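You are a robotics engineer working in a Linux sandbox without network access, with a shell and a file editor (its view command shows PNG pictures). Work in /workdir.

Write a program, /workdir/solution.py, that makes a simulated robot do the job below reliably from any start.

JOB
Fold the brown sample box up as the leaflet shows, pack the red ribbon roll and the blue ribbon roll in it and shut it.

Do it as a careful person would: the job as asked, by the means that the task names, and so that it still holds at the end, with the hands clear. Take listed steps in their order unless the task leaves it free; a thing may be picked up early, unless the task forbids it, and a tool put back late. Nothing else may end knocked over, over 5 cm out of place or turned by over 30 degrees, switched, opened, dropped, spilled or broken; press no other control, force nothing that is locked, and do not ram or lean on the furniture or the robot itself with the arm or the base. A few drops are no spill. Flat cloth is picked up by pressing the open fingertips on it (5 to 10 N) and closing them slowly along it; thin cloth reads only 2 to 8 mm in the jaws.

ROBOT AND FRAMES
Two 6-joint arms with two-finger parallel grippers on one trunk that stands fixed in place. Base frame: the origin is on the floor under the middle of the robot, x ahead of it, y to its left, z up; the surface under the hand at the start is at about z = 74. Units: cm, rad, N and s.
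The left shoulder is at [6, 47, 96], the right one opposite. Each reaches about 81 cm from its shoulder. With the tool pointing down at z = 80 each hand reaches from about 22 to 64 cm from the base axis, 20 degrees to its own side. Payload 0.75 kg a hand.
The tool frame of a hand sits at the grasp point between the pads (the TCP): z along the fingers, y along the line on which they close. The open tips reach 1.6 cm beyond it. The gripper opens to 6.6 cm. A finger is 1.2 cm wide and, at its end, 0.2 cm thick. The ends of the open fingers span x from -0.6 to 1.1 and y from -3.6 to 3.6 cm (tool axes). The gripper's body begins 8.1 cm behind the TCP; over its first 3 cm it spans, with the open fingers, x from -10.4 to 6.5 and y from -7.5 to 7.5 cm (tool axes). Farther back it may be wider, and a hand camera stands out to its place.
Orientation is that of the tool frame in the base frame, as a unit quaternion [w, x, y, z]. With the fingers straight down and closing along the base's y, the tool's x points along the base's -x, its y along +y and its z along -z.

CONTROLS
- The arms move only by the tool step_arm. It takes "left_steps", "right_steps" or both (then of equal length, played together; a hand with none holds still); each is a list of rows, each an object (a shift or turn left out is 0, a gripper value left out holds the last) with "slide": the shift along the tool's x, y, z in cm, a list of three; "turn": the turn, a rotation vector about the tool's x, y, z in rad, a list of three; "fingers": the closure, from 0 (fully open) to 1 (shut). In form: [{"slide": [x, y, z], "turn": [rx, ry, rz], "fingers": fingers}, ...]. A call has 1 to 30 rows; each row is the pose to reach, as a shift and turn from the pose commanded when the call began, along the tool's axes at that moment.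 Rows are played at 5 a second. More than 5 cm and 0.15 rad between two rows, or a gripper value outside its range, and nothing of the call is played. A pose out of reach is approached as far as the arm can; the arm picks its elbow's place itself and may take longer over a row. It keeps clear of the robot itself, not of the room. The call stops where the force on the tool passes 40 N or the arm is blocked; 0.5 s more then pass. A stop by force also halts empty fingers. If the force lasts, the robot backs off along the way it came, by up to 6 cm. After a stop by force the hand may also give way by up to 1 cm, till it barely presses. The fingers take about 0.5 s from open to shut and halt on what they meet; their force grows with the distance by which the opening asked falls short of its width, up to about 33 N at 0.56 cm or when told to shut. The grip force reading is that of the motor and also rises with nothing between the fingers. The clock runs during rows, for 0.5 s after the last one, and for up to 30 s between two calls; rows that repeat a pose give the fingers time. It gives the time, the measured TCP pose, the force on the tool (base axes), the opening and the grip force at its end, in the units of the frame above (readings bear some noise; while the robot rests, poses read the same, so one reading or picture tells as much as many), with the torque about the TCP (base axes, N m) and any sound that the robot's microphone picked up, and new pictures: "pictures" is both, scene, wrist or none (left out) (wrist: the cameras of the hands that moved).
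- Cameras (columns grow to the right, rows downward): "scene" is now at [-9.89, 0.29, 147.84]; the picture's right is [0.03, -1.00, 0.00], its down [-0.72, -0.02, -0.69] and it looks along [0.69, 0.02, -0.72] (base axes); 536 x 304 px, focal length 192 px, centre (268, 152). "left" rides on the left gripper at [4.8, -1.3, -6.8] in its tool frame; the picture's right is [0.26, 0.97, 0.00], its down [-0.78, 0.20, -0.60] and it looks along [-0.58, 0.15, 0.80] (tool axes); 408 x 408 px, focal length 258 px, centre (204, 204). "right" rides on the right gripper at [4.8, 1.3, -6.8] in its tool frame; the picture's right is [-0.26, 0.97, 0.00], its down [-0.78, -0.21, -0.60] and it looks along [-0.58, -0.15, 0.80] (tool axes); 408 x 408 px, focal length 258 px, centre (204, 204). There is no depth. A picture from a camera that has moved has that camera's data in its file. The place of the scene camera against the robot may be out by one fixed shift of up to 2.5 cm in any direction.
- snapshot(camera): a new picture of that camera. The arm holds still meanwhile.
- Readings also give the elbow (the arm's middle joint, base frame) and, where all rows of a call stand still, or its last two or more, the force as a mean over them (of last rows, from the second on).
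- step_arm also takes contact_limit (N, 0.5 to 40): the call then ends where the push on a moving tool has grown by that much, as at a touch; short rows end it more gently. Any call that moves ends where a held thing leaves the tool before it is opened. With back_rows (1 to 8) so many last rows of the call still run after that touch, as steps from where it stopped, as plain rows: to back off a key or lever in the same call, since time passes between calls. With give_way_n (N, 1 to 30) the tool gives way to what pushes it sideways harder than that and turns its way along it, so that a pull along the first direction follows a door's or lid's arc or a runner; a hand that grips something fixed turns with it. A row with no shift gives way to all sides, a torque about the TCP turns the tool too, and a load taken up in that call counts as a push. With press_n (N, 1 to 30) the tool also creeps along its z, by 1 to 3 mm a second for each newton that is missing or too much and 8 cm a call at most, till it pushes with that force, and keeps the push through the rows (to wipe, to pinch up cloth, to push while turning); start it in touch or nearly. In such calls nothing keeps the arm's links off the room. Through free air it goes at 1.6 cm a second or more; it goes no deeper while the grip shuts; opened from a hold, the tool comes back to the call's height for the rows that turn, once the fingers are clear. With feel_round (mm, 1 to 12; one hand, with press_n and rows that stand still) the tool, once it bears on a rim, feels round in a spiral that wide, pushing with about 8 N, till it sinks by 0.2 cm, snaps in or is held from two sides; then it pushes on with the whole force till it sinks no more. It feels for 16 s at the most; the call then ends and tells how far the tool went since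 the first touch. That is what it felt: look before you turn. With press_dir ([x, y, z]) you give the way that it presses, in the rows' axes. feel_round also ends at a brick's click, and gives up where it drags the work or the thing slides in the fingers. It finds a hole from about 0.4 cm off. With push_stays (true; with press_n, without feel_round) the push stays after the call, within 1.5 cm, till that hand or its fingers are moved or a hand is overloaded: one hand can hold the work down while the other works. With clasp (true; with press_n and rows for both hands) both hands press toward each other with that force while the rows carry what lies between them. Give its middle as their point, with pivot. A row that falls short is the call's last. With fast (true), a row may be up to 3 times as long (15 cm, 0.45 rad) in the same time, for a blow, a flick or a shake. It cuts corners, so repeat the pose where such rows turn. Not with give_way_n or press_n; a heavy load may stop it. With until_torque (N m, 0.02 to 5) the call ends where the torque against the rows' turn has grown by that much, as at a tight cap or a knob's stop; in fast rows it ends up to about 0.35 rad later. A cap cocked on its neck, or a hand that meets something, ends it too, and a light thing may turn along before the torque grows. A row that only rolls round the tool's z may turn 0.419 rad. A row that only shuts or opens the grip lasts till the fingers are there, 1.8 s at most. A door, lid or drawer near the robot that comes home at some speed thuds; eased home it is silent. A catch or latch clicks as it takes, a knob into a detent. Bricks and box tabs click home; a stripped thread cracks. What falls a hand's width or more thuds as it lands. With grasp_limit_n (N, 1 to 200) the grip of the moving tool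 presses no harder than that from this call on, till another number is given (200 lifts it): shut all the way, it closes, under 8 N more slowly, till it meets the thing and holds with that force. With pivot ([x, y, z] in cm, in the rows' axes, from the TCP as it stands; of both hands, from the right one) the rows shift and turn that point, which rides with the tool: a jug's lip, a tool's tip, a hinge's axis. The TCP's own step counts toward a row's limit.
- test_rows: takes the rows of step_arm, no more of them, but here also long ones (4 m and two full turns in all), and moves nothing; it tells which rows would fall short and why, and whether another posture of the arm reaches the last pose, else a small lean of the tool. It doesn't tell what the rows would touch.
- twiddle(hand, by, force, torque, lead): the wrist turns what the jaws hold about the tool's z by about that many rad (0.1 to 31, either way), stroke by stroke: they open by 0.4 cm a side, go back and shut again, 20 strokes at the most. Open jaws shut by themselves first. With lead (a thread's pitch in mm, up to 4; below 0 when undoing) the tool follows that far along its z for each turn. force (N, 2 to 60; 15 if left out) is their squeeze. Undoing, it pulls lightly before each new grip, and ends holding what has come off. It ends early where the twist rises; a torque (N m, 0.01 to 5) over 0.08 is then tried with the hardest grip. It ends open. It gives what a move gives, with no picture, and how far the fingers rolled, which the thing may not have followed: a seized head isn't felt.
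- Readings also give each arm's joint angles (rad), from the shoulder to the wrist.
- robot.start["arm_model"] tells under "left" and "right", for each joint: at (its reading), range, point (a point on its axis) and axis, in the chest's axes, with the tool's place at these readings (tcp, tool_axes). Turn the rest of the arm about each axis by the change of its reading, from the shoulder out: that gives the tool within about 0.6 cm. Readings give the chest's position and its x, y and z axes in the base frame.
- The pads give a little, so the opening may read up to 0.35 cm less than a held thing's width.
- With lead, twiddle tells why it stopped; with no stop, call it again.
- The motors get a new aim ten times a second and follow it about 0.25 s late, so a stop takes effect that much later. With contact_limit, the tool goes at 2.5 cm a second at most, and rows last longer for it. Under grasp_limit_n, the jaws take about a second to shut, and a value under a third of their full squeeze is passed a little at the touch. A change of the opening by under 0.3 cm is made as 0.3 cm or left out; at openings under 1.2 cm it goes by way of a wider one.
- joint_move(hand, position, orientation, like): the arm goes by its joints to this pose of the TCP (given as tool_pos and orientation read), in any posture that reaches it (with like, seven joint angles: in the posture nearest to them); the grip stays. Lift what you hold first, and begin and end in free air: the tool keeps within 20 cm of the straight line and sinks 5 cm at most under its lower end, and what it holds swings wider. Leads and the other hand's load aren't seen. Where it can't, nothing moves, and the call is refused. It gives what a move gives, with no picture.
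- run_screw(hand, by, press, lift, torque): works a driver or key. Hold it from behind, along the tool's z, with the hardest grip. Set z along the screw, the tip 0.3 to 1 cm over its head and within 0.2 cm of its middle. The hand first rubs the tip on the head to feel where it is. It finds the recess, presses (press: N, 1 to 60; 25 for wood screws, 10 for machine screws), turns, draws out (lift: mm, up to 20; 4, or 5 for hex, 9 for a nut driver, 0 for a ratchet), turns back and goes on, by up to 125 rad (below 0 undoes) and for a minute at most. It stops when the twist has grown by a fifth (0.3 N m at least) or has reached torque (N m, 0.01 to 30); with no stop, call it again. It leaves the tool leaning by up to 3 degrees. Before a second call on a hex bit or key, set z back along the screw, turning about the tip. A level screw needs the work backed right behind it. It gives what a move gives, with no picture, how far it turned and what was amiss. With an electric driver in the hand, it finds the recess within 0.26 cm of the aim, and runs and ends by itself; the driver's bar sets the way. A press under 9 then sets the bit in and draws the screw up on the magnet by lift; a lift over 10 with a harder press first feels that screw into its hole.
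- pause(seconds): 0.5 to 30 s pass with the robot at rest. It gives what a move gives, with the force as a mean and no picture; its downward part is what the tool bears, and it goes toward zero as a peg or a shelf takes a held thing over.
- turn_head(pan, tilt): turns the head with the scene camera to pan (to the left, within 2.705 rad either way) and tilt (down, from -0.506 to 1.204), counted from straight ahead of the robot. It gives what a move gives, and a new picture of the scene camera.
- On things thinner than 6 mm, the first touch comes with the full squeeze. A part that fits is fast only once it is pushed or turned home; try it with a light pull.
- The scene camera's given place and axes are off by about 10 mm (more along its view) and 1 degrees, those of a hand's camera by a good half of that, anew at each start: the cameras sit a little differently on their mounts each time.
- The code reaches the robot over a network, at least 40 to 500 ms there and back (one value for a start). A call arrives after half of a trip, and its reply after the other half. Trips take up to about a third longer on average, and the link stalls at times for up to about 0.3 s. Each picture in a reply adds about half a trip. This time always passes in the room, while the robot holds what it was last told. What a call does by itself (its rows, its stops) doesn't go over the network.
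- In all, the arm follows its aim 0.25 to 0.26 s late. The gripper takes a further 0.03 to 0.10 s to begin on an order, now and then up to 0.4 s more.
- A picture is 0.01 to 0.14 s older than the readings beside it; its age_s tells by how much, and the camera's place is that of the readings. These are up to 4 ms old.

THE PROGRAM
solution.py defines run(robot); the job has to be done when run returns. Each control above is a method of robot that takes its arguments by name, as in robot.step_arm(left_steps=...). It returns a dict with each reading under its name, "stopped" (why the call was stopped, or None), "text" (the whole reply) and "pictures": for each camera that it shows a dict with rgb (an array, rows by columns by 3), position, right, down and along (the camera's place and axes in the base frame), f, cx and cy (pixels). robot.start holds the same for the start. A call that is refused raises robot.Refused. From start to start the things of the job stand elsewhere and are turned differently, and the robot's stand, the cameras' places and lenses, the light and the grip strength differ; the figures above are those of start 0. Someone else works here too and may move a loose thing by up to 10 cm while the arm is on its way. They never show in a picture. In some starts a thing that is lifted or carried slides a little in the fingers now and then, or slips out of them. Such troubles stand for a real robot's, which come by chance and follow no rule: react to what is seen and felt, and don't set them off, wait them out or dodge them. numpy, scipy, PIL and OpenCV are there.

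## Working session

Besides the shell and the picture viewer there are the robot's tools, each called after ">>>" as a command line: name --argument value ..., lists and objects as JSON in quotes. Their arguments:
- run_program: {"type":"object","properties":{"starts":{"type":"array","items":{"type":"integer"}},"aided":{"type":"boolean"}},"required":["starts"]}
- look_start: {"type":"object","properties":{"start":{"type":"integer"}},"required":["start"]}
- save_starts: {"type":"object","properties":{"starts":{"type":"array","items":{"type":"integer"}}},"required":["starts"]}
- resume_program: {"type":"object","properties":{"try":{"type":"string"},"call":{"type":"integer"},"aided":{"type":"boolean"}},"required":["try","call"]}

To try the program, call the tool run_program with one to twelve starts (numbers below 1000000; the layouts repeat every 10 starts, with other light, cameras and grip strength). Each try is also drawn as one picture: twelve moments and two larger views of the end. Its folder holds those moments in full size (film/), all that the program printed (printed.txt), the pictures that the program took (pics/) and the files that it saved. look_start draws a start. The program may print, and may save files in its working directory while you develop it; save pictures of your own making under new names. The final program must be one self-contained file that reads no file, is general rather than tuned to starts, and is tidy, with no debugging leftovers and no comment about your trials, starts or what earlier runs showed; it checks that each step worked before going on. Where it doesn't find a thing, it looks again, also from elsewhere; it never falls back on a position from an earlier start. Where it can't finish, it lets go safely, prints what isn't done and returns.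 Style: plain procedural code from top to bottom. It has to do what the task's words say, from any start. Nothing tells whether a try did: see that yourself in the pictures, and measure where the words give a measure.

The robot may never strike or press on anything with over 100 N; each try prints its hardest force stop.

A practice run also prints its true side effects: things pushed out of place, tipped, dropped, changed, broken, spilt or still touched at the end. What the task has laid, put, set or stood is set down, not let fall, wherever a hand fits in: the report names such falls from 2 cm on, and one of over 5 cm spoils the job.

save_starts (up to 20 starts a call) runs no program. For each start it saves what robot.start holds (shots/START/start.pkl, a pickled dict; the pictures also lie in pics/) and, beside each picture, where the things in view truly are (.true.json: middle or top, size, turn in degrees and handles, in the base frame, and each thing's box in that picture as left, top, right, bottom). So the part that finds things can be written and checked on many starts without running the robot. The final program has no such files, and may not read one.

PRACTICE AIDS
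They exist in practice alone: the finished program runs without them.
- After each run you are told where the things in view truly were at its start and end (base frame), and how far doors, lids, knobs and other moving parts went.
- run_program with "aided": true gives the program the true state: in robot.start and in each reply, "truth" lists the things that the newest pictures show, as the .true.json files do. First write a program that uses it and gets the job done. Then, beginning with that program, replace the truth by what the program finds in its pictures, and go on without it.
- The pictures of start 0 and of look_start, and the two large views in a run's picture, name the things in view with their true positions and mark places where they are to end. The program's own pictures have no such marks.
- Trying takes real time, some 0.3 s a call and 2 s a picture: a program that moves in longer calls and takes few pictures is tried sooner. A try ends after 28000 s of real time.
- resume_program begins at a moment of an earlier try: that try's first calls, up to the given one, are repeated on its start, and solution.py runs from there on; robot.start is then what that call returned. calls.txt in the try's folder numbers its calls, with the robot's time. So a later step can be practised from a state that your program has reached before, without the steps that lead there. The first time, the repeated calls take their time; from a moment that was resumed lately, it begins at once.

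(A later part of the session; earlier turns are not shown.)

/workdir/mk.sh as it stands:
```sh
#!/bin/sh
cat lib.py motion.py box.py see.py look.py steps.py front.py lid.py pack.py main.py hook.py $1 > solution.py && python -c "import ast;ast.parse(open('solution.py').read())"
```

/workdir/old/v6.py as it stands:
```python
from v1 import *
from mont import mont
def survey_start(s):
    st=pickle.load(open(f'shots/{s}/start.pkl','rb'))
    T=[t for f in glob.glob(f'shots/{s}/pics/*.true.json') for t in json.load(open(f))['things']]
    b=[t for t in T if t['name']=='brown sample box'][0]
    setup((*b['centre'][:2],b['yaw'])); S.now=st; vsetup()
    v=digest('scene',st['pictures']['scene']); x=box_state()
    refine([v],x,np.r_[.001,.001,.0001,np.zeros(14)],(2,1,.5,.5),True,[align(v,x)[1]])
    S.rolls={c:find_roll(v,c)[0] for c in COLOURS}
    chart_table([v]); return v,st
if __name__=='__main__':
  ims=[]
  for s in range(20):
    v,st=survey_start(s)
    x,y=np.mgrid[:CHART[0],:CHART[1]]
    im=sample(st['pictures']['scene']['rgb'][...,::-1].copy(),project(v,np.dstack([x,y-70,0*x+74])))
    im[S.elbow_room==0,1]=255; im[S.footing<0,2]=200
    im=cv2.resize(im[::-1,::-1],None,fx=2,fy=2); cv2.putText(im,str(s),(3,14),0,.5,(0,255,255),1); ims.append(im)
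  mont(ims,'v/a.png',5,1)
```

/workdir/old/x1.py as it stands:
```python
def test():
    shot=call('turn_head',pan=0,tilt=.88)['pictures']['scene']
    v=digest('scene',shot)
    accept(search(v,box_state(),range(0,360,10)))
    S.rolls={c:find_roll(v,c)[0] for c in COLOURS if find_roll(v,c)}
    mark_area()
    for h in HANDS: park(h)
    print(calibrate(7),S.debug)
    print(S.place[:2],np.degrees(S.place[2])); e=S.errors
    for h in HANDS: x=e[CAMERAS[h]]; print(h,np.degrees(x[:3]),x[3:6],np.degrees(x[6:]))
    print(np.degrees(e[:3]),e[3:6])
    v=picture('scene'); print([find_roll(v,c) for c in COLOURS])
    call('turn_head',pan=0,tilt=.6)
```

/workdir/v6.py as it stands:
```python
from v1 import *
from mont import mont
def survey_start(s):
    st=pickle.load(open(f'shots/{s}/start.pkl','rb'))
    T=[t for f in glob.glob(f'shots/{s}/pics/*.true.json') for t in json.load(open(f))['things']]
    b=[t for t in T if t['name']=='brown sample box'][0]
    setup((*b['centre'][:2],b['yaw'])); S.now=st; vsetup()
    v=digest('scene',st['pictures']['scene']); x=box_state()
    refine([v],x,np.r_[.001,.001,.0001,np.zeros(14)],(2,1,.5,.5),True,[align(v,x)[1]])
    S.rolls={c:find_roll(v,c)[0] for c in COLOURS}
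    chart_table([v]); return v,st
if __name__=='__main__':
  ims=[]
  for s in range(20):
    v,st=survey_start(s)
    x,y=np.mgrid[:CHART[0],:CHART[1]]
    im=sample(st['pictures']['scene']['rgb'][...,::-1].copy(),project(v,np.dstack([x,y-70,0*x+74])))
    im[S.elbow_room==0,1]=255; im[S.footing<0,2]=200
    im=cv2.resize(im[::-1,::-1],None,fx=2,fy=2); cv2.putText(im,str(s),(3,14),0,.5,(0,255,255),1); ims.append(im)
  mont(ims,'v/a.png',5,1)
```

```bash
cd /workdir && cat lid.py pack.py main.py hook.py
```

```text
# ---------------------------------------------------------------- back wall and lid

LID = 'back wall', 'lid', 'lid flap', 'left lid wing', 'right lid wing'
AJAR = 62           # the lid's crease while the flap is pushed in
EASED = 25          # the flap is bent back so far, so that it springs against the inner wall and holds the lid shut


def plan_tray_hold(h):
    """Shut fingers on the floor of the finished tray, leaning out over its front wall."""
    obstacles, choices = work_balls(), []
    for point in (at(0, y, CARD) for y in (-1.5, 0)):
        for lean in (15, 22, 29, 36):
            for swing_by in (-50, -25, 0, 25, 50):
                for turn in (0, 90, 180, 270):
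                    R = about(UP, swing_by) @ about(way(1, 0), lean) @ frame(-UP, about(UP, turn) @ way(0, 1))
                    score = min(comfort(h, [(point, R)], 0, obstacles), 1.5)
                    if score > 0:
                        balls = arm_balls(h, solve(h, point, R), 0)
                        score = min(score, 2 * ball_gap(balls[balls[:, 3] > 1.2], obstacles))
                        ahead, above = (balls[:, :3] - at(0, 8.15)) @ way(0, -1), balls[:, 2] - TABLE - 5
                        far = np.hypot(ahead, above)
                        slope = np.degrees(np.arctan2(above, ahead) + np.arcsin(np.minimum(balls[:, 3] / far, 1)))
                        free = 164 - slope[far < 18 + balls[:, 3]].max()
                        choices.append(SimpleNamespace(score=min(score, 1) + min(free, 130) / 20, ease=score, h=h,
                                                       pose=(point, R), balls=balls))
    return best_of(choices)


def plan_lift(hold):
    """Take the flap by its faces and lead it up till the back wall stands, then halfway back."""
    h, obstacles, choices = OTHER[hold.h], work_balls(LID), []
    now = [S.angles[name] for name in LID[:3]]
    spots = [spot('lid flap', zip(LID, state), 0, 30.3) for state in [*np.linspace(now, (72, 0, EASED), 7), (30, 10, 52)]]
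    for x in (-2, 0, 2):
        for tilt in (-30, -15, 0, 15, 30):
            for flip in (1, -1):
                poses = [(point + way(x, 0), about(R[:, 2], tilt) @ frame(-R[:, 1], flip * R[:, 2])) for point, R in spots]
                score = min(comfort(h, poses, 2, obstacles, hold.balls), 1.5) - (tilt / 60) ** 2 - abs(x) / 10
                choices.append(SimpleNamespace(score=score, h=h, poses=poses))
    return best_of(choices)


def plan_close(h, other, now, count=8):
    """One open finger pushes the lid over and slides down it, till the other stands behind the back wall."""
    obstacles, choices, fingers = work_balls(LID), [], []
    upright = vec(90, min(now[1] + 14, AJAR - 6))
    for state in [now - (4, 6), *np.linspace(now, upright, 5)[1:], *np.linspace(upright, (90, AJAR), 4)[1:]][:count]:
        if sum(state) < 80:
            fingers.append(spot('lid', zip(LID, state), 0, 28.3, -.2)[0] - 2.5 * way(0, .2, 1))
        else:
            fingers.append(spot('lid', zip(LID, state), 0, 13.05 + np.interp(sum(state), (95, 150), (12.7, 6.1)), -.15)[0])
    for tilt in (-30, -15, 0, 15, 30):
        for flip in (1, -1):
            R = about(way(0, 1), tilt) @ about(way(-1, 0), 35) @ frame(-UP, way(0, flip))
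            poses = [(finger + flip * R[:, 1] * FULL_GAP / 2, R) for finger in fingers]
            score = min(comfort(h, poses, FULL_GAP, obstacles, other), 1.5)
            choices.append(SimpleNamespace(score=score - (tilt / 60) ** 2, h=h, poses=poses))
    return best_of(choices)


def plan_backstop(h):
    """Open fingers that stand against the front wall."""
    obstacles, choices = work_balls(LID), []
    for lean in (32, 40, 48):
        for flip in (1, -1):
            R = about(way(1, 0), lean) @ frame(-UP, way(flip, 0))
            pose = at(0, -8.35, 4.3) - .49 * R[:, 0] * np.sign(R[2, 0]), R
            score = min(comfort(h, [pose], 5, obstacles), 1.5) - abs(lean - 40) / 40 - .3 * (R[2, 0] < 0)
            choices.append(SimpleNamespace(score=score, h=h, pose=pose))
    return best_of(choices)


def tuck_pose(R, lid, flap, opening, shift=0.):
    """The lower fingertip on the flap, the upper one over the lid."""
    point = spot('lid flap', zip(LID, (88, lid, flap)), 0, 31.3, -.05)[0]
    return astride(point + way(0, shift), R, way(0, 1), way(1, 0), 45, opening)


def press_pose(R, height, pitch, opening, shift=0.):
    """The upper fingertip on the lid."""
    return astride(at(0, shift - 4.4, height), R, way(0, -1), way(1, 0), pitch, opening)


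def plan_tuck(h, other):
    obstacles, choices = work_balls(LID), []
    for tilt in (-30, -15, 0, 15, 30):
        for flip in (1, -1):
            R = about(way(0, 1), tilt) @ frame(-UP, way(0, flip))
            poses = [tuck_pose(R, AJAR, 30, 5), tuck_pose(R, AJAR, 104, 4), tuck_pose(R, 82, 104, 3.2),
                     press_pose(R, 7.5, 22, 5.5), press_pose(R, 5, 22, 5.5)]
            choices.append(SimpleNamespace(score=min(comfort(h, poses, 4, obstacles, other), 1.5) - (tilt / 50) ** 2, R=R))
    return best_of(choices)


def plan_shut(h, now):
    """This hand works at the front of the box, the other behind it."""
    stop = plan_backstop(h)
    if stop.score > -1:
        stop.close = plan_close(OTHER[h], arm_balls(h, solve(h, *stop.pose), 5), now)
        stop.score = min(stop.score, stop.close.score)
    if stop.score > -1:
        stop.tuck = plan_tuck(h, arm_balls(OTHER[h], solve(OTHER[h], *stop.close.poses[-1]), FULL_GAP))
        stop.score = min(stop.score, stop.tuck.score)
    return stop


def plan_lid():
    """A hold for raising the back wall, at a place where the lid can later be shut too."""
    choices = []
    for h in HANDS:
        hold = plan_tray_hold(h)
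        hold.score = hold.ease
        if hold.score > 0:
            hold.score = min(hold.score, plan_lift(hold).score, plan_shut(h, vec(40, 17)).score,
                             plan_close(OTHER[h], hold.balls, vec(20, 15), 5).score + .5)
        choices.append(hold)
    return best_of(choices)


def lift_lid():
    plan = feasible(plan_lift(held(plan_lid)))
    h, (tip, R) = plan.h, plan.poses[0]
    arrive(h, tip - 9 * R[:, 2], R)
    S.expected = {'back wall': 18, 'lid': 15, 'lid flap': 48}
    follow(h, [(tip - 4 * R[:, 2], R), (tip, R)], 1.5, gaps=4.5)
    nudge(h, gaps=0, hold=4, grasp_limit_n=200)
    follow(h, plan.poses[1:-1], 1.5, hold=2)
    tip, R = plan.poses[-1]
    follow(h, [(tip, R)], 1.5)
    nudge(h, gaps=FULL_GAP, hold=2)
    follow(h, [(tip - 7 * R[:, 2], R)], 1.5)


def push_lid(plan):
    h, (tip, R) = plan.h, plan.poses[0]
    arrive(h, tip + way(0, 5, 8), R)
    follow(h, [(tip + way(0, 3), R), (tip, R)], 1.5, gaps=FULL_GAP)
    for pose in plan.poses[1:]:
        strive(h, *pose, FULL_GAP, 1, 1.5)


def lid_state():
    return vec(S.angles['back wall'], S.angles['lid'])


def raise_back_wall():
    hold = held(plan_lid)
    plan = feasible(plan_close(OTHER[hold.h], hold.balls, lid_state(), 5))
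    S.expected = {'back wall': 45, 'lid': 19}
    push_lid(plan)
    tip, R = tips(plan.h)
    follow(plan.h, [(tip + way(0, 5, 2), R), (tip + way(0, 14, 1), R)], 1.5)


def shut_lid():
    """One hand closes the lid most of the way and backs the box. The other pushes the flap in with one finger
    while its second finger brings the lid down."""
    plan = feasible(best_of([plan_shut(h, lid_state()) for h in HANDS]))
    h, rear, (tip, R) = plan.h, plan.close.h, plan.pose
    arrive(h, tip + way(0, -3, 9), R)
    follow(h, [(tip + way(0, -2), R), (tip, R)], 1.5, gaps=5)
    S.busy, S.expected = {h}, {'back wall': 89, 'lid': 93, 'lid flap': 87}
    push_lid(plan.close)
    strive(rear, *plan.close.poses[-1], FULL_GAP, 2, 1.5)
    follow(h, [(tip + way(0, -3), R), (tip + way(0, -7, 4), R)], 1.5)
    R = plan.tuck.R

    def slack():
        """How far the finger behind the back wall has let the box go back."""
        point, turned = tips(rear)
        return (point - at(0, 8.3)) @ way(0, 1) + abs(turned[:, 1] @ way(0, 1)) * gap(rear) / 2

    tip, turned = tuck_pose(R, AJAR, 30, 5)
    goto(h, tip - 4 * turned[:, 2], turned)
    for flap, opening in ((30, 5), (60, 5), (80, 4.8), (94, 4.4)):
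        strive(h, *tuck_pose(R, AJAR, flap, opening, slack()), opening, 2, 2)
    for further in (0, .35, .7, 1.05):
        strive(h, *tuck_pose(R, AJAR + 4, 103, 3.6, slack() + further), 3.6, 3, 2)
        strive(h, *tuck_pose(R, 74, 103, 3.2, slack() + further), 3.2, 2, 2)
        low = tuck_pose(R, 81, 103, 3.2, slack() + further)
        strive(h, *low, 3.2, 3, 2)
        if tips(h)[0][2] < low[0][2] + .6:
            break
    else:
        raise Upset
    shift = slack()
    for height, pitch, opening in ((7.6, 34, 3.2), (7.2, 22, 3.2), (7.2, 22, 5.5), (6.2, 22, 5.5), (5.1, 22, 5.5)):
        strive(h, *press_pose(R, height, pitch, opening, shift), opening, 2, 2)
    tip, R = tips(rear)
    follow(rear, [(tip + way(0, 2, 3), R), (tip + way(0, 6, 9), R)], 1)
    tip, R = tips(h)
    follow(h, [(tip + way(0, -1, 3), R), (tip + way(0, -4, 9), R)], 1)
    S.busy = set()
    call('pause', seconds=8)


# ---------------------------------------------------------------- the rolls

BERTHS = (-3.3, -1), (3.3, -1)


def in_box(centre):
    """A place on the table in the box's own axes."""
    return (rz(S.place[2]).T @ vec(*(centre - S.place[:2]), 0))[:2]


def packed(colour):
    return colour in S.rolls and (np.abs(in_box(S.rolls[colour])) < 6).all()


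def plan_move(colour, target):
    """One hand that reaches both the roll and the target at the same lean."""
    roll, choices = vec(*S.rolls[colour], TABLE + .55), []
    others = np.array([(*p, TABLE + 1, 2.9) for c, p in S.rolls.items() if c != colour] + [(0, 0, 0, 0)])
    obstacles = work_balls()

    def grip(h, point, heading, lean):
        across = about(UP, heading) @ way(0, 1)
        R = about(across, lean) @ frame(-UP, across)
        tip = point + .49 * abs(np.sin(np.radians(lean))) * UP + .4 * R[:, 2] / -R[2, 2] * (1, 1, 0)
        score = min(comfort(h, [(tip, R), (tip + 8 * UP, R)], FULL_GAP, obstacles), 1.5)
        if score > 0:
            balls = arm_balls(h, solve(h, tip, R), FULL_GAP)
            score = min(score, ball_gap(balls, others) + .6, ball_gap(balls, obstacles[obstacles[:, 3] < 1]) + .6)
        return SimpleNamespace(score=score, pose=(tip, R))

    for h in HANDS:
        for lean in (0, -12, 12, -24, 24, -35, 35, -43, 43):
            pick = best_of([grip(h, roll, heading, lean) for heading in range(0, 360, 20)])
            put = best_of([grip(h, target + .7 * UP, heading, lean) for heading in range(0, 360, 15)])
            score = min(pick.score, put.score)
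            choices.append(SimpleNamespace(score=score - abs(lean) / 50 * min(max(score, 0), 1), h=h, pick=pick.pose, put=put.pose))
    return best_of(choices)


def move_roll(colour, target):
    plan = feasible(plan_move(colour, target))
    h, (tip, R) = plan.h, plan.pick
    arrive(h, tip + 9 * UP, R)
    nudge(h, gaps=FULL_GAP, hold=2)
    found = find_roll(picture(h), colour)
    if not found or np.linalg.norm(found[0] - S.rolls[colour]) > 2:
        raise Upset
    tip = tip + vec(*(found[0] - S.rolls[colour]), 0)
    follow(h, [(tip + 2.5 * UP, R)], 1.5)
    strive(h, tip + 2.5 * UP, R, FULL_GAP, 2, 1)
    strive(h, tip, R, FULL_GAP, 1, 1)
    nudge(h, gaps=0, hold=4, grasp_limit_n=25)
    if gap(h) < ROLL_WIDTH - .9:
        raise Upset
    S.laden = h
    first, last = (tip + 7.5 * UP, R), (plan.put[0] + 7 * UP, plan.put[1])
    postures = np.linspace(solve(h, *first), solve(h, *last), 7)
    path = [(point, chain(h, q)[1]) for point, q in zip(np.linspace(first[0], last[0], 7), postures)]
    for pose in path + [(plan.put[0] + 1.5 * UP, plan.put[1])]:
        follow(h, [pose], 1.5)
        if gap(h) < ROLL_WIDTH - 1.2:
            S.laden = None
            raise Upset
    strive(h, *plan.put, 0, 2, 1)
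    nudge(h, gaps=FULL_GAP, hold=2)
    S.laden = None
    follow(h, [(plan.put[0] + 9 * UP, plan.put[1])], 1.5)


def pack(colour):
    seek_roll(colour)
    taken = [in_box(S.rolls[other]) for other in COLOURS if packed(other)]
    berths = [at(*berth, CARD) for berth in BERTHS if all(np.linalg.norm(berth - place) > 4 for place in taken)]
    move_roll(colour, max(berths, key=lambda berth: plan_move(colour, berth).score))


def distance_to_work(centre, goal):
    return min(np.linalg.norm(footprint(place)[:, :2] - centre, axis=1).min() for place in places_between(S.place, goal))


def set_aside(colour, goal):
    """Move a roll to the nearest free spot that the box doesn't pass on its way to the work place."""
    spots = [vec(x, y) for x in range(26, 62, 2) for y in range(-40, 41, 2)]
    for centre in sorted(spots, key=lambda p: np.linalg.norm(p - S.rolls[colour])):
        if (mapped(S.footing, centre) > 4 and mapped(S.elbow_room, centre) > 7 and distance_to_work(centre, goal) > 8.5
                and all(np.linalg.norm(centre - S.rolls[other]) > 8.5 for other in S.rolls if other != colour)
                and plan_move(colour, vec(*centre, TABLE)).score > .05):
            return move_roll(colour, vec(*centre, TABLE))


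# ---------------------------------------------------------------- the job

def attempt(action, *arguments):
    """One piece of work, and a look at what came of it. False if it was broken off."""
    try:
        action(*arguments)
        calm = True
    except Upset:
        withdraw()
        calm = False
    look()
    return calm


def fold(name, angle, tries, action, *arguments):
    """Repeat an action till that crease is seen to rest at this angle or more."""
    for _ in range(tries):
        if S.angles[name] < angle:
            attempt(action, *arguments)
    if S.angles[name] < angle:
        raise GiveUp('the %s is not folded' % name)


def settle(angles):
    """These creases can't change any more."""
    S.angles.update(angles)
    S.loose -= set(angles)


def clear_work_place():
    goal = work_place()
    for colour in 3 * COLOURS:
        seek_roll(colour)
        if distance_to_work(S.rolls[colour], goal) < 5.2:
            attempt(set_aside, colour, goal)


def bring_to_work_place():
    for _ in range(4):
        goal = work_place()
        off = np.diff(places_between(S.place, goal, 2), axis=0)[0]
        if np.hypot(*off[:2]) < 2.5 and abs(off[2]) < .09:
            break
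        clear_work_place()
        attempt(carry, goal)


def fold_sides():
    clear_work_place()
    for name in sorted(('left side', 'right side'), key=lambda name: -plan_stroke(name).score):
        fold(name, 55, 10, stroke, name)
        attempt(bend, name, 149)
        fold(name, 77, 2, bend, name, 152)
    fold('inner wall', 23, 8, stroke, 'inner wall')
    bring_to_work_place()


def fold_ears():
    for end in ENDS:
        for side in SIDES:
            fold(ear_name(side, end), 66, 4, fold_ear, side, end)


def fold_front():
    for _ in range(4):
        attempt(let_up)
        for name in ('left side', 'right side'):
            attempt(bend, name, 96)
        fold('front wall', 28, 3, raise_front)
        attempt(roll_over)
        if S.angles['front wall'] > 78 and S.angles['wall top'] + S.angles['inner wall'] > 150:
            settle(dict.fromkeys(FRONT + ('left side', 'right side', 'left front ear', 'right front ear'), 90.))
            return
    raise GiveUp('the inner wall is not latched')


def fold_lid_edges():
    for name in LID[3:]:
        fold(name, 55, 10, stroke, name)
        fold(name, 88, 3, bend, name, 168)
        settle({name: S.angles[name]})
    fold('lid flap', 55, 10, stroke, 'lid flap')


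def fold_back_wall():
    for _ in range(3):
        if sum(lid_state()) < 20:
            attempt(lift_lid)
    fold('back wall', 30, 3, raise_back_wall)
    attempt(let_up)


def pack_rolls():
    for colour in 5 * COLOURS:
        if not packed(colour):
            attempt(pack, colour)
    for colour in COLOURS:
        if not packed(colour):
            raise GiveUp('the %s roll is not packed' % colour)


def shut_box():
    for _ in range(3):
        attempt(shut_lid)
        if sum(lid_state()) > 170:
            return
    raise GiveUp('the lid is not shut')


def begin(robot):
    S.robot, S.now = robot, robot.start
    S.arm = {h: read_arm(robot.start['arm_model'][h]) for h in HANDS}
    S.errors, S.known, S.white = np.zeros(30), np.eye(30), dict.fromkeys(CAMERAS, vec(150, 150, 150))
    S.footing = S.elbow_room = np.full(CHART, 50.)
    S.place, S.angles, S.rolls = vec(42, 0, np.pi), dict.fromkeys(HINGES, 0.), {}
    S.expected, S.loose, S.busy, S.hold, S.laden, S.clicks = {}, set(), set(), None, None, 0
    for h in HANDS:
        take_stock(h)


STEPS = survey, fold_sides, fold_ears, fold_front, fold_lid_edges, fold_back_wall, pack_rolls, shut_box


def run(robot):
    begin(robot)
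    for k, step in enumerate(STEPS):
        try:
            step()
        except (GiveUp, Upset, robot.Refused) as reason:
            withdraw()
            print('Stopped:', str(reason) or 'a hand met something', '- not done:',
                  ', '.join(left.__name__.replace('_', ' ') for left in STEPS[k:]))
            return
    print('The box is folded, packed and shut.')


# ================================================================ dev hook
import pickle, time, traceback, os
np.set_printoptions(precision=2, suppress=True, linewidth=170)
LOG=[]; D=SimpleNamespace(n=0,verbose=set(),file=None,depth=[],T={},t0=time.time())
SHORT={'left side':'LS','right side':'RS','left front ear':'LFE','right front ear':'RFE','left back ear':'LBE','right back ear':'RBE','front wall':'FW','wall top':'WT','inner wall':'IW','back wall':'BW','lid':'LID','left lid wing':'LW','right lid wing':'RW','lid flap':'FL'}
def log(*a):
    if D.file is None: D.file=open('dev.txt','w')
    print(D.n,*a,file=D.file,flush=True)
_call=call
def call(name,**k):
    D.n+=1
    try: r=_call(name,**k)
    except S.robot.Refused as e:
        log('REFUSED',name,str(e)[:100]); raise
    LOG.append((D.n,name,k,r))
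    if r.get('stopped') and 'left the tool' not in r['stopped']: log('STOP',D.depth[-1:],name,r['stopped'][:110])
    for key in r:
        if 'out of reach' in key: log('REACH',key)
    if r.get('heard'): log('HEARD',r['heard'])
    for t in r.get('truth',[]):
        n=t['name'].replace('brown sample box','').strip()
        D.T[n if 'roll' not in n else n+str(np.round(t['centre'][:2]))]=t
    return r
def inbox(p): return rz(S.place[2]).T@(p-at(0,0))
def brief(h,tag='',*cams):
    D.T={}
    for c in cams or ['scene']: call('snapshot',camera=c)
    T=D.T; p,R=tips(h); b=T.get('',{})
    log(' ',tag,h[0],inbox(p).round(1),'g%.1f'%gap(h),(rz(S.place[2]).T@vec(*S.now[h+'_force'])).round(0),'box',inbox(vec(*b['centre']))[:2].round(1) if b else '',b.get('tilt'),*['%s=%.0f'%(SHORT[n],T[n]['now']) for n in SHORT if n in T and n in S.expected])
def save():
    d={k:v for k,v in vars(S).items() if k!='robot'}
    if S.hold: d['hold']=SimpleNamespace(**{**vars(S.hold),'kind':(S.hold.kind[0].__name__,S.hold.kind[1])})
    d['now']={k:v for k,v in S.now.items() if k!='pictures'}
    os.makedirs('st',exist_ok=True); pickle.dump(d,open('st_%d.pkl'%D.n,'wb'))
def restore(d,n):
    vars(S).update(pickle.load(open('/workdir/runs/%s/st_%d.pkl'%(d,n),'rb'))); D.n=n
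    if S.hold: S.hold.kind=(globals()[S.hold.kind[0]],S.hold.kind[1])
_look=look
def look():
    old=dict(S.angles); D.T={}; t=time.process_time(); _look(); T=D.T; b=T.get('',{})
    e=np.r_[S.place[:2]-b['centre'][:2],(np.degrees(S.place[2])-b['yaw']+180)%360-180] if b else np.zeros(3)
    log('look t%.0f'%S.now['t'],'(%.1f %.1f %.0f)'%(*S.place[:2],np.degrees(S.place[2])),'e(%.1f %.1f %.0f)'%tuple(e),
        *['%s=%.0f'%(SHORT[n],S.angles[n])+('/%.0f'%T[n]['now'] if n in T else '') for n in SHORT if abs(S.angles[n]-old[n])>3 or n in T and abs(T[n]['now']-S.angles[n])>4],
        'cpu%.0f'%(time.process_time()-t))
    save()
def wrap(name,show=True):
    f=globals()[name]
    def g(*a,**k):
        if show: log(name,*[x for x in a if isinstance(x,(str,int,float,np.ndarray))])
        D.depth.append(name)
        try: return f(*a,**k)
        except Upset:
            if show: log('UPSET in',name,[x.name+':%d'%x.lineno for x in traceback.extract_tb(__import__('sys').exc_info()[2])][-3:])
            raise
        finally: D.depth.pop()
    g.__name__=name; globals()[name]=g
for _n in 'stroke bend carry drag fold_ear raise_front roll_over lift_lid raise_back_wall shut_lid move_roll withdraw'.split(): wrap(_n)
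_refine=refine
def refine(*a,**k):
    r=_refine(*a,**k)
    if len(a)>4: log('calibrated miss %.2f'%r[1],*[np.degrees(S.errors[CAMERAS[h]][6:]).round(1) for h in HANDS])
    return r
_moved=box_moved
def box_moved():
    r=_moved()
    if r: log('BOX MOVED')
    return r
_trace=trace
def trace(plan,path,press,hold=0,**k):
    _trace(plan,path,press,hold,**k)
    if hold: brief(plan.h,'bent: want %s got %.0f'%(np.round(path[-1],1),rolled(plan,tips(plan.h))))
_feasible=feasible
def feasible(plan):
    if plan.score<.6: log('  score %.1f'%plan.score,getattr(plan,'h',''))
    return _feasible(plan)
_arrange=arrange
def arrange(p,*a):
    t=time.process_time(); r=_arrange(p,*a); t=time.process_time()-t
    if t>8: log('  arrange',p.__name__,'%.1f cpu%.0f'%(r.score,t))
    return r
_strive=strive
def strive(h,*a,**k):
    r=_strive(h,*a,**k)
    if D.verbose&set(D.depth): brief(h,'%s short %.1f'%(inbox(a[0]).round(1),r))
    return r
_run=run
def run(robot):
    try:
        if 'test' in globals():
            robot.start.setdefault('chest position',[0,0,96]); S.robot=robot; test()
        else: _run(robot)
    except Exception:
        log(traceback.format_exc()); raise
    finally:
        log('end real %.0f'%(time.time()-D.t0)); pickle.dump(LOG,open('log.pkl','wb'))
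```

```bash
cd /workdir && cat mock.py | head -70; cat x1.py; ./mk.sh x1.py
```

```text
from v6 import *
import v6,v1,off
G=off.__dict__
class Refused(Exception): pass
class Mock:
    Refused=Refused
    def __init__(s,st): s.start=st; s.now={k:v for k,v in st.items() if k!='pictures'}; s.sent={h:chain(h,np.delete(st[h+'_joint angles'],2))[:2] for h in HANDS}; s.worst=9
    def rep(s,dt): s.now=dict(s.now,t=s.now['t']+dt,stopped=None,text=''); return s.now
    def put(s,h,p,R):
        q=solve(h,p+R@TIP,R)
        if q is None or ease(h,q)<-.1: log('BAD POSE',D.depth,h,q); 
        if q is not None: s.now=dict(s.now); s.now[h+'_joint angles']=np.insert(q+SAG*weight_torque(h,q),2,0).tolist()
        s.sent[h]=p,R
    def joint_move(s,hand,position,orientation,like):
        s.put(hand,vec(*position),Rotation.from_quat(np.roll(orientation,-1)).as_matrix()); return s.rep(3)
    def step_arm(s,**k):
        for h in HANDS:
            rows=k.get(h+'_steps')
            if rows:
                P=[(np.zeros(3),np.zeros(3))]+[(vec(*r['slide']),vec(*r['turn'])) for r in rows]
                for a,b in zip(P,P[1:]):
                    if np.linalg.norm(a[0]-b[0])>5 or np.linalg.norm(rotvec(rot(a[1]).T@rot(b[1])))>.15: log('BIG ROW',D.depth,[x.name for x in traceback.extract_stack()][-7:-3])
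                p,R=s.sent[h]; s.put(h,p+R@P[-1][0],R@rot(P[-1][1])); g=6.6*(1-rows[-1]['fingers'])
                s.now[h+'_finger_gap']=max(g,5.45) if 'move_roll' in D.depth else g
                n=len(rows)
        return s.rep(.5+.2*n)
    def pause(s,seconds): return s.rep(seconds)
def fake_look():
    for h in HANDS:
        if h not in S.busy: G['park'](h)
    S.angles.update(S.expected); S.expected={}
_mv=G['move_roll']
def mv(c,t):
    G['find_roll']=lambda v,c:(S.rolls[c],1); _mv(c,t); S.rolls[c]=t[:2]
for s in map(int,sys.argv[1:]):
    v,st=survey_start(s); keep=dict(vars(S)); r=Mock(st); D.n=0; D.file=open('/tmp/mock%d.txt'%s,'w'); begin(r)
    for k in ('place','rolls','footing','elbow_room'): setattr(S,k,keep[k])
    G.update(look=fake_look,box_moved=lambda:False,picture=lambda c:None,move_roll=mv); t=time.time()
    try:
        for step in STEPS[1:]: step(); log('==',step.__name__,S.place.round(1))
        print(s,'ok t%.0f calls %d cpu %.0f'%(S.now['t'],D.n,time.time()-t))
    except GiveUp as e: print(s,'GIVE UP',e)
D.verbose={'shut_lid'}
```

>>> run_program --starts '[1,7]' --aided true

```text
start 1: the program ran to its end; ended at 476 s after 295 calls; force stops 1, the hardest at 40 N; side effects: none; picture: runs/069_start1/film.png
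truly, at the start (base frame, cm): brown sample box middle [45.9, 3.9, 74.1], turned -178.0 degrees; ribbon roll middle [35.3, 30.0, 74.9], turned -91.0 degrees; brown sample box inside top [45.9, 3.8, 74.3], turned -178.0 degrees; ribbon roll middle [47.2, 32.2, 74.9], turned -73.0 degrees; brown sample box right front ear middle [35.4, 14.3, 74.1], turned to -0.0 degrees (shut 90.0, open 0.0); brown sample box inner wall middle [45.3, 20.1, 74.1], turned to 0.0 degrees (shut 90.0, open 0.0); brown sample box wall top middle [45.4, 17.3, 74.1], turned to -0.0 degrees (shut 90.0, open 0.0); brown sample box front wall middle [45.5, 14.6, 74.1], turned to -0.0 degrees (shut 90.0, open 0.0); brown sample box lid flap middle [47.2, -26.4, 74.1], turned to 0.0 degrees (shut 90.0, open 0.0); brown sample box right side middle [35.8, 3.5, 74.1], turned to -0.0 degrees (shut 90.0, open 0.0); brown sample box left front ear middle [55.6, 15.1, 74.1], turned to -0.0 degrees (shut 90.0, open 0.0); loom cam middle [45.8, -99.5, 74.6], turned 25.0 degrees
truly, at the end (base frame, cm): brown sample box middle [38.8, 3.2, 74.2], turned -166.0 degrees; ribbon roll middle [35.3, 30.0, 74.9], turned -91.0 degrees; brown sample box inside top [38.8, 3.1, 74.3], turned -166.0 degrees; ribbon roll middle [47.2, 32.2, 74.9], turned -73.0 degrees; brown sample box inner wall middle [34.9, 18.9, 74.2], turned to -0.0 degrees (shut 90.0, open 0.0); brown sample box wall top middle [35.6, 16.2, 74.2], turned to -0.1 degrees (shut 90.0, open 0.0); brown sample box left front ear middle [44.3, 15.7, 76.5], turned to -0.1 degrees (shut 90.0, open 0.0); brown sample box right front ear middle [28.3, 11.7, 76.6], turned to 0.1 degrees (shut 90.0, open 0.0); brown sample box front wall middle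 [36.2, 13.5, 74.2], turned to 0.1 degrees (shut 90.0, open 0.0); brown sample box lid flap middle [46.2, -26.2, 74.1], turned to -0.0 degrees (shut 90.0, open 0.0); brown sample box right lid wing middle [35.1, -19.4, 74.2], turned to 0.5 degrees (shut 90.0, open 0.0); brown sample box lid middle [43.8, -16.9, 74.1], turned to 0.0 degrees (shut 90.0, open 0.0); brown sample box right back ear middle [33.5, -9.0, 76.5], turned to -0.0 degrees (shut 90.0, open 0.0); brown sample box left side middle [46.9, 5.2, 76.5], turned to 74.0 degrees (shut 90.0, open 0.0); brown sample box right side middle [30.9, 1.3, 76.6], turned to 78.3 degrees (shut 90.0, open 0.0); brown sample box left lid wing middle [52.7, -15.0, 74.2], turned to 0.2 degrees (shut 90.0, open 0.0)
truly, parts that move: brown sample box right front ear turns from 90 (shut) to 0 (open) degrees: -0 at the start, -13.6 to 0.1 on the way, 0.1 at the end; brown sample box inner wall turns from 90 (shut) to 0 (open) degrees: 0 at the start, 0 to 0 on the way, -0 at the end; brown sample box wall top turns from 90 (shut) to 0 (open) degrees: -0 at the start, -0.1 to -0 on the way, -0.1 at the end; brown sample box front wall turns from 90 (shut) to 0 (open) degrees: -0 at the start, -0 to 1.3 on the way, 0.1 at the end; brown sample box lid flap turns from 90 (shut) to 0 (open) degrees: 0 at the start, 0 to 0 on the way, -0 at the end; brown sample box right side turns from 90 (shut) to 0 (open) degrees: -0 at the start, -0 to 141.1 on the way, 78.3 at the end; brown sample box left front ear turns from 90 (shut) to 0 (open) degrees: -0 at the start, -0.1 to 0.2 on the way, -0.1 at the end; brown sample box right lid wing turns from 90 (shut) to 0 (open) degrees: 0 at the start, 0 to 0.7 on the way, 0.5 at the end
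Stopped: the left side is not folded - not done: fold sides, fold ears, fold front, fold lid edges, fold back wall, pack rolls, shut box

start 7: the program ran to its end; ended at 951 s after 603 calls; force stops 2, the hardest at 40 N; side effects: none; picture: runs/069_start7/film.png
truly, at the start (base frame, cm): brown sample box middle [44.5, -2.0, 74.1], turned -150.0 degrees; ribbon roll middle [39.6, 32.3, 74.9], turned -113.0 degrees; brown sample box inside top [44.6, -2.2, 74.3], turned -150.0 degrees; ribbon roll middle [56.7, 32.9, 74.9], turned -120.0 degrees; brown sample box right front ear middle [30.4, 2.2, 74.1], turned to -0.0 degrees (shut 90.0, open 0.0); brown sample box right side middle [35.8, -7.1, 74.1], turned to -0.0 degrees (shut 90.0, open 0.0); brown sample box front wall middle [39.2, 7.2, 74.1], turned to -0.0 degrees (shut 90.0, open 0.0); brown sample box wall top middle [37.8, 9.6, 74.1], turned to -0.0 degrees (shut 90.0, open 0.0); brown sample box inner wall middle [36.4, 12.0, 74.1], turned to 0.0 degrees (shut 90.0, open 0.0); brown sample box left front ear middle [47.9, 12.4, 74.1], turned to -0.0 degrees (shut 90.0, open 0.0); brown sample box right back ear middle [41.1, -16.2, 74.1], turned to 0.0 degrees (shut 90.0, open 0.0); brown sample box back wall middle [49.9, -11.2, 74.1], turned to -0.0 degrees (shut 90.0, open 0.0); brown sample box left side middle [53.3, 3.1, 74.1], turned to -0.0 degrees (shut 90.0, open 0.0); brown sample box left back ear middle [58.6, -6.1, 74.1], turned to 0.0 degrees (shut 90.0, open 0.0); brown sample box right lid wing middle [47.3, -24.8, 74.1], turned to 0.0 degrees (shut 90.0, open 0.0)
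truly, at the end (base frame, cm): brown sample box middle [45.7, 8.3, 74.1], turned 180.0 degrees; ribbon roll middle [39.6, 32.3, 74.9], turned -113.0 degrees; brown sample box inside top [45.7, 8.1, 74.3], turned 180.0 degrees; ribbon roll middle [56.7, 32.9, 74.9], turned -120.0 degrees; brown sample box right front ear middle [40.0, 16.7, 77.4], turned to 79.5 degrees (shut 90.0, open 0.0); brown sample box inner wall middle [45.8, 24.2, 75.2], turned to 26.4 degrees (shut 90.0, open 0.0); brown sample box wall top middle [45.8, 21.7, 74.2], turned to -0.6 degrees (shut 90.0, open 0.0); brown sample box front wall middle [45.7, 18.9, 74.2], turned to 0.2 degrees (shut 90.0, open 0.0); brown sample box lid flap middle [45.4, -22.1, 74.2], turned to 0.0 degrees (shut 90.0, open 0.0); brown sample box left front ear middle [51.0, 16.7, 77.1], turned to 76.9 degrees (shut 90.0, open 0.0); brown sample box right side middle [37.2, 8.3, 76.5], turned to 71.7 degrees (shut 90.0, open 0.0); brown sample box right lid wing middle [36.4, -12.7, 74.2], turned to 0.3 degrees (shut 90.0, open 0.0); brown sample box lid middle [45.5, -12.4, 74.1], turned to 0.0 degrees (shut 90.0, open 0.0); brown sample box left side middle [53.7, 8.2, 76.6], turned to 80.1 degrees (shut 90.0, open 0.0); brown sample box right back ear middle [39.7, -0.1, 77.3], turned to 78.4 degrees (shut 90.0, open 0.0); brown sample box left lid wing middle [54.6, -12.8, 74.2], turned to 0.3 degrees (shut 90.0, open 0.0)
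truly, parts that move: brown sample box right front ear turns from 90 (shut) to 0 (open) degrees: -0 at the start, -5.3 to 156.6 on the way, 79.5 at the end; brown sample box right side turns from 90 (shut) to 0 (open) degrees: -0 at the start, -0 to 137.1 on the way, 71.7 at the end; brown sample box front wall turns from 90 (shut) to 0 (open) degrees: -0 at the start, -0.3 to 0.9 on the way, 0.2 at the end; brown sample box wall top turns from 90 (shut) to 0 (open) degrees: -0 at the start, -0.9 to 9.7 on the way, -0.6 at the end; brown sample box inner wall turns from 90 (shut) to 0 (open) degrees: 0 at the start, -0.1 to 55.4 on the way, 26.4 at the end; brown sample box left front ear turns from 90 (shut) to 0 (open) degrees: -0 at the start, -10.2 to 152 on the way, 76.9 at the end; brown sample box right back ear turns from 90 (shut) to 0 (open) degrees: 0 at the start, -5.3 to 155.3 on the way, 78.4 at the end; brown sample box back wall turns from 90 (shut) to 0 (open) degrees: -0 at the start, -0.5 to 0.3 on the way, -0 at the end
Stopped: the front wall is not folded - not done: fold front, fold lid edges, fold back wall, pack rolls, shut box
```

```bash
cd /workdir && cat runs/069_start1/dev.txt | cut -c1-200; echo; cat runs/069_start7/dev.txt | cut -c1-200
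```

```text
57 calibrated miss 0.24 [-0.5  0.2 -0.5 -0.5  1.9  1.9] [ 1.2  0.5 -0.9 -1.9 -0.9 -0.8]
61 stroke right side
61 drag [-3.  0.  0.]
76 look t104 (42.2 4.6 186) e(0.2 0.5 1) cpu0
104 look t150 (43.6 4.7 184) e(0.2 0.5 1) RS=10/14 cpu1
104 stroke right side
128 look t190 (43.5 4.8 188) e(0.2 0.6 1) RS=23/27 cpu1
128 stroke right side
156 look t238 (41.9 4.4 189) e(0.2 0.5 1) RS=65/66 cpu1
156 bend right side 149
163   bent: want [29.8  2. ] got 31 l [4.9 0.6 1.2] g2.1 [-1. -4. 27.] box [0.  1.2] 0 RS=141 RFE=-14 RBE=-14
171 look t264 (41.7 4.4 189) e(0.1 0.5 1) RS=79/80 cpu2
171 stroke left side
194 STOP ['stroke'] step_arm stopped in row 4 (left hand): the force on the tool passed its limit at 40 N (the readings are from after the 
194 UPSET in stroke ['stroke:1264', 'nudge:276', 'play:260']
194 withdraw
202 look t315 (40.6 3.2 194) e(0.1 0.4 1) LS=16/16 cpu1
202 stroke left side
228 look t361 (40.0 2.9 195) e(0.1 0.4 1) LS=25/24 cpu1
228 stroke left side
254 look t408 (39.3 3.2 195) e(0.1 0.4 1) LS=33/35 cpu1
254 stroke left side
283 look t460 (38.8 3.7 195) e(0.0 0.5 1) LS=72/74 cpu1
283 bend left side 149
283   score -0.0 left
283 UPSET in bend ['arrange:1141', 'feasible:2041', 'feasible:1064']
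283 withdraw
287 look t465 (38.8 3.7 195) e(0.0 0.5 1) cpu1
287 bend left side 152
287   score -0.0 left
287 UPSET in bend ['arrange:1141', 'feasible:2041', 'feasible:1064']
287 withdraw
291 look t470 (38.8 3.7 195) e(0.0 0.5 1) cpu1
291 bend left side 152
291   score -0.0 left
291 UPSET in bend ['arrange:1141', 'feasible:2041', 'feasible:1064']
291 withdraw
295 look t475 (38.8 3.7 195) e(0.0 0.5 1) cpu1
295 withdraw
295 end real 246

57 calibrated miss 0.24 [ 0.2  0.  -0.1  0.6 -0.7  2.7] [ 0.3  0.1  0.2 -1.9  0.   0.8]
61 stroke left side
73 STOP ['stroke'] step_arm stopped in row 3 (left hand): the force on the tool passed its limit at 40 N (the readings are from after the 
73 UPSET in stroke ['slide:300', 'nudge:276', 'play:260']
73 withdraw
80 look t99 (44.8 -2.6 210) e(-0.0 -0.3 -0) cpu1
80 stroke left side
92 STOP ['stroke'] step_arm stopped in row 6 (left hand): the force on the tool passed its limit at 40 N (the readings are from after the 
92 UPSET in stroke ['slide:300', 'nudge:276', 'play:260']
92 withdraw
100 look t126 (44.9 -2.9 210) e(-0.0 -0.2 0) cpu1
100 stroke left side
134 look t180 (44.3 -2.2 208) e(0.0 -0.3 0) LS=17/18 cpu1
134 stroke left side
161 look t224 (43.8 -2.4 204) e(0.0 -0.2 -1) LS=27 cpu1
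161 stroke left side
193 look t272 (47.1 -7.3 215) e(-0.0 -0.3 0) LS=58 cpu1
193 bend left side 149
193 drag [-3.  3.  0.]
208 look t294 (43.7 -4.0 216) e(0.0 -0.2 0) cpu1
216   bent: want [29.7  1.9] got 31 l [-5.7 -0.4  1.1] g2.0 [ 3. -3. 27.] box [-0.6  1.5] 0 LS=139 LFE=-10 LBE=-10
224 look t321 (44.0 -4.2 216) e(-0.0 -0.2 -1) LS=80/80 cpu2
224 stroke right side
257 look t375 (42.7 -4.2 218) e(-0.1 -0.3 -0) RS=15/17 cpu1
257 stroke right side
286 look t423 (42.9 -4.0 220) e(-0.0 -0.3 -0) RS=25/27 cpu1
286 stroke right side
316 look t470 (42.4 -5.7 218) e(-0.1 -0.3 -0) RS=64/65 cpu2
316 bend right side 149
316   score 0.3 left
324   bent: want [29.8  1.9] got 32 l [5.8 1.7 1.2] g2.0 [-2.  0. 28.] box [0.1 1.1] 0 RS=137 RFE=-5 RBE=-5
332 look t502 (42.1 -5.4 217) e(-0.0 -0.4 -1) RS=79/78 cpu2
332 stroke inner wall
366 look t557 (42.0 -5.3 223) e(-0.1 -0.2 0) IW=14/16 cpu1
366 stroke inner wall
394 look t604 (42.3 -5.2 225) e(-0.2 -0.3 0) IW=24/26 cpu1
394 carry [40.    0.    3.14]
407 look t626 (39.9 -0.4 181) e(-0.1 -0.2 -0) IW=27/26 cpu1
407 fold_ear 1 1
417 look t639 (40.4 -1.1 180) e(-0.1 -0.2 0) cpu1
437 look t666 (40.5 -1.2 180) e(-0.1 -0.2 0) RS=75/74 RBE=77/79 cpu1
437 fold_ear -1 1
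457 look t693 (40.6 -1.3 180) e(-0.1 -0.2 0) LS=73/75 LBE=76/78 RBE=75/79 cpu1
457 fold_ear 1 -1
466 look t703 (40.3 -1.0 181) e(-0.1 -0.3 -0) cpu1
466 drag [6. 6. 0.]
482 look t756 (46.4 4.7 178) e(0.1 -0.3 -0) cpu1
482   score 0.2 right
482   arrange plan_end 0.2 cpu31
492 look t771 (46.7 5.3 177) e(0.0 -0.2 -1) cpu1
512 look t800 (46.9 5.5 178) e(-0.0 -0.2 -0) RFE=80/80 LBE=84/77 cpu1
512 fold_ear -1 -1
532 look t828 (46.9 5.5 178) e(0.0 -0.3 -0) LFE=78/78 LBE=83/77 cpu1
541 look t839 (46.4 4.8 178) e(-0.0 -0.3 0) LBE=78 cpu2
541 bend left side 96
541 drag [-6.  3.  0.]
557 look t864 (39.9 8.3 182) e(0.0 -0.2 -0) cpu1
557   score 0.4 left
564   bent: want [16.4  5.1] got 17 l [-6.3  0.2  1.2] g5.4 [ 3. -3. 26.] box [-0.5  0.1] 0 LS=92
572 look t886 (39.8 8.2 182) e(-0.0 -0.2 -1) LS=80/80 cpu1
572 bend right side 96
572   score -0.1 left
572 UPSET in bend ['arrange:1141', 'feasible:2041', 'feasible:1064']
572 withdraw
576 look t892 (39.8 8.2 182) e(-0.0 -0.2 -1) cpu1
576 raise_front
576 drag [6. 0. 0.]
591 look t922 (45.7 8.0 179) e(-0.0 -0.3 -1) cpu1
591   score -0.0 right
591 UPSET in raise_front ['arrange:1141', 'feasible:2041', 'feasible:1064']
591 withdraw
595 look t925 (45.7 8.0 179) e(-0.0 -0.3 -1) cpu1
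595 raise_front
595   score -0.0 right
595 UPSET in raise_front ['arrange:1141', 'feasible:2041', 'feasible:1064']
595 withdraw
599 look t938 (45.7 8.0 179) e(-0.0 -0.3 -1) cpu1
599 raise_front
599   score -0.0 right
599 UPSET in raise_front ['arrange:1141', 'feasible:2041', 'feasible:1064']
599 withdraw
603 look t950 (45.7 8.0 179) e(-0.0 -0.3 -1) cpu1
603 withdraw
603 end real 550
```

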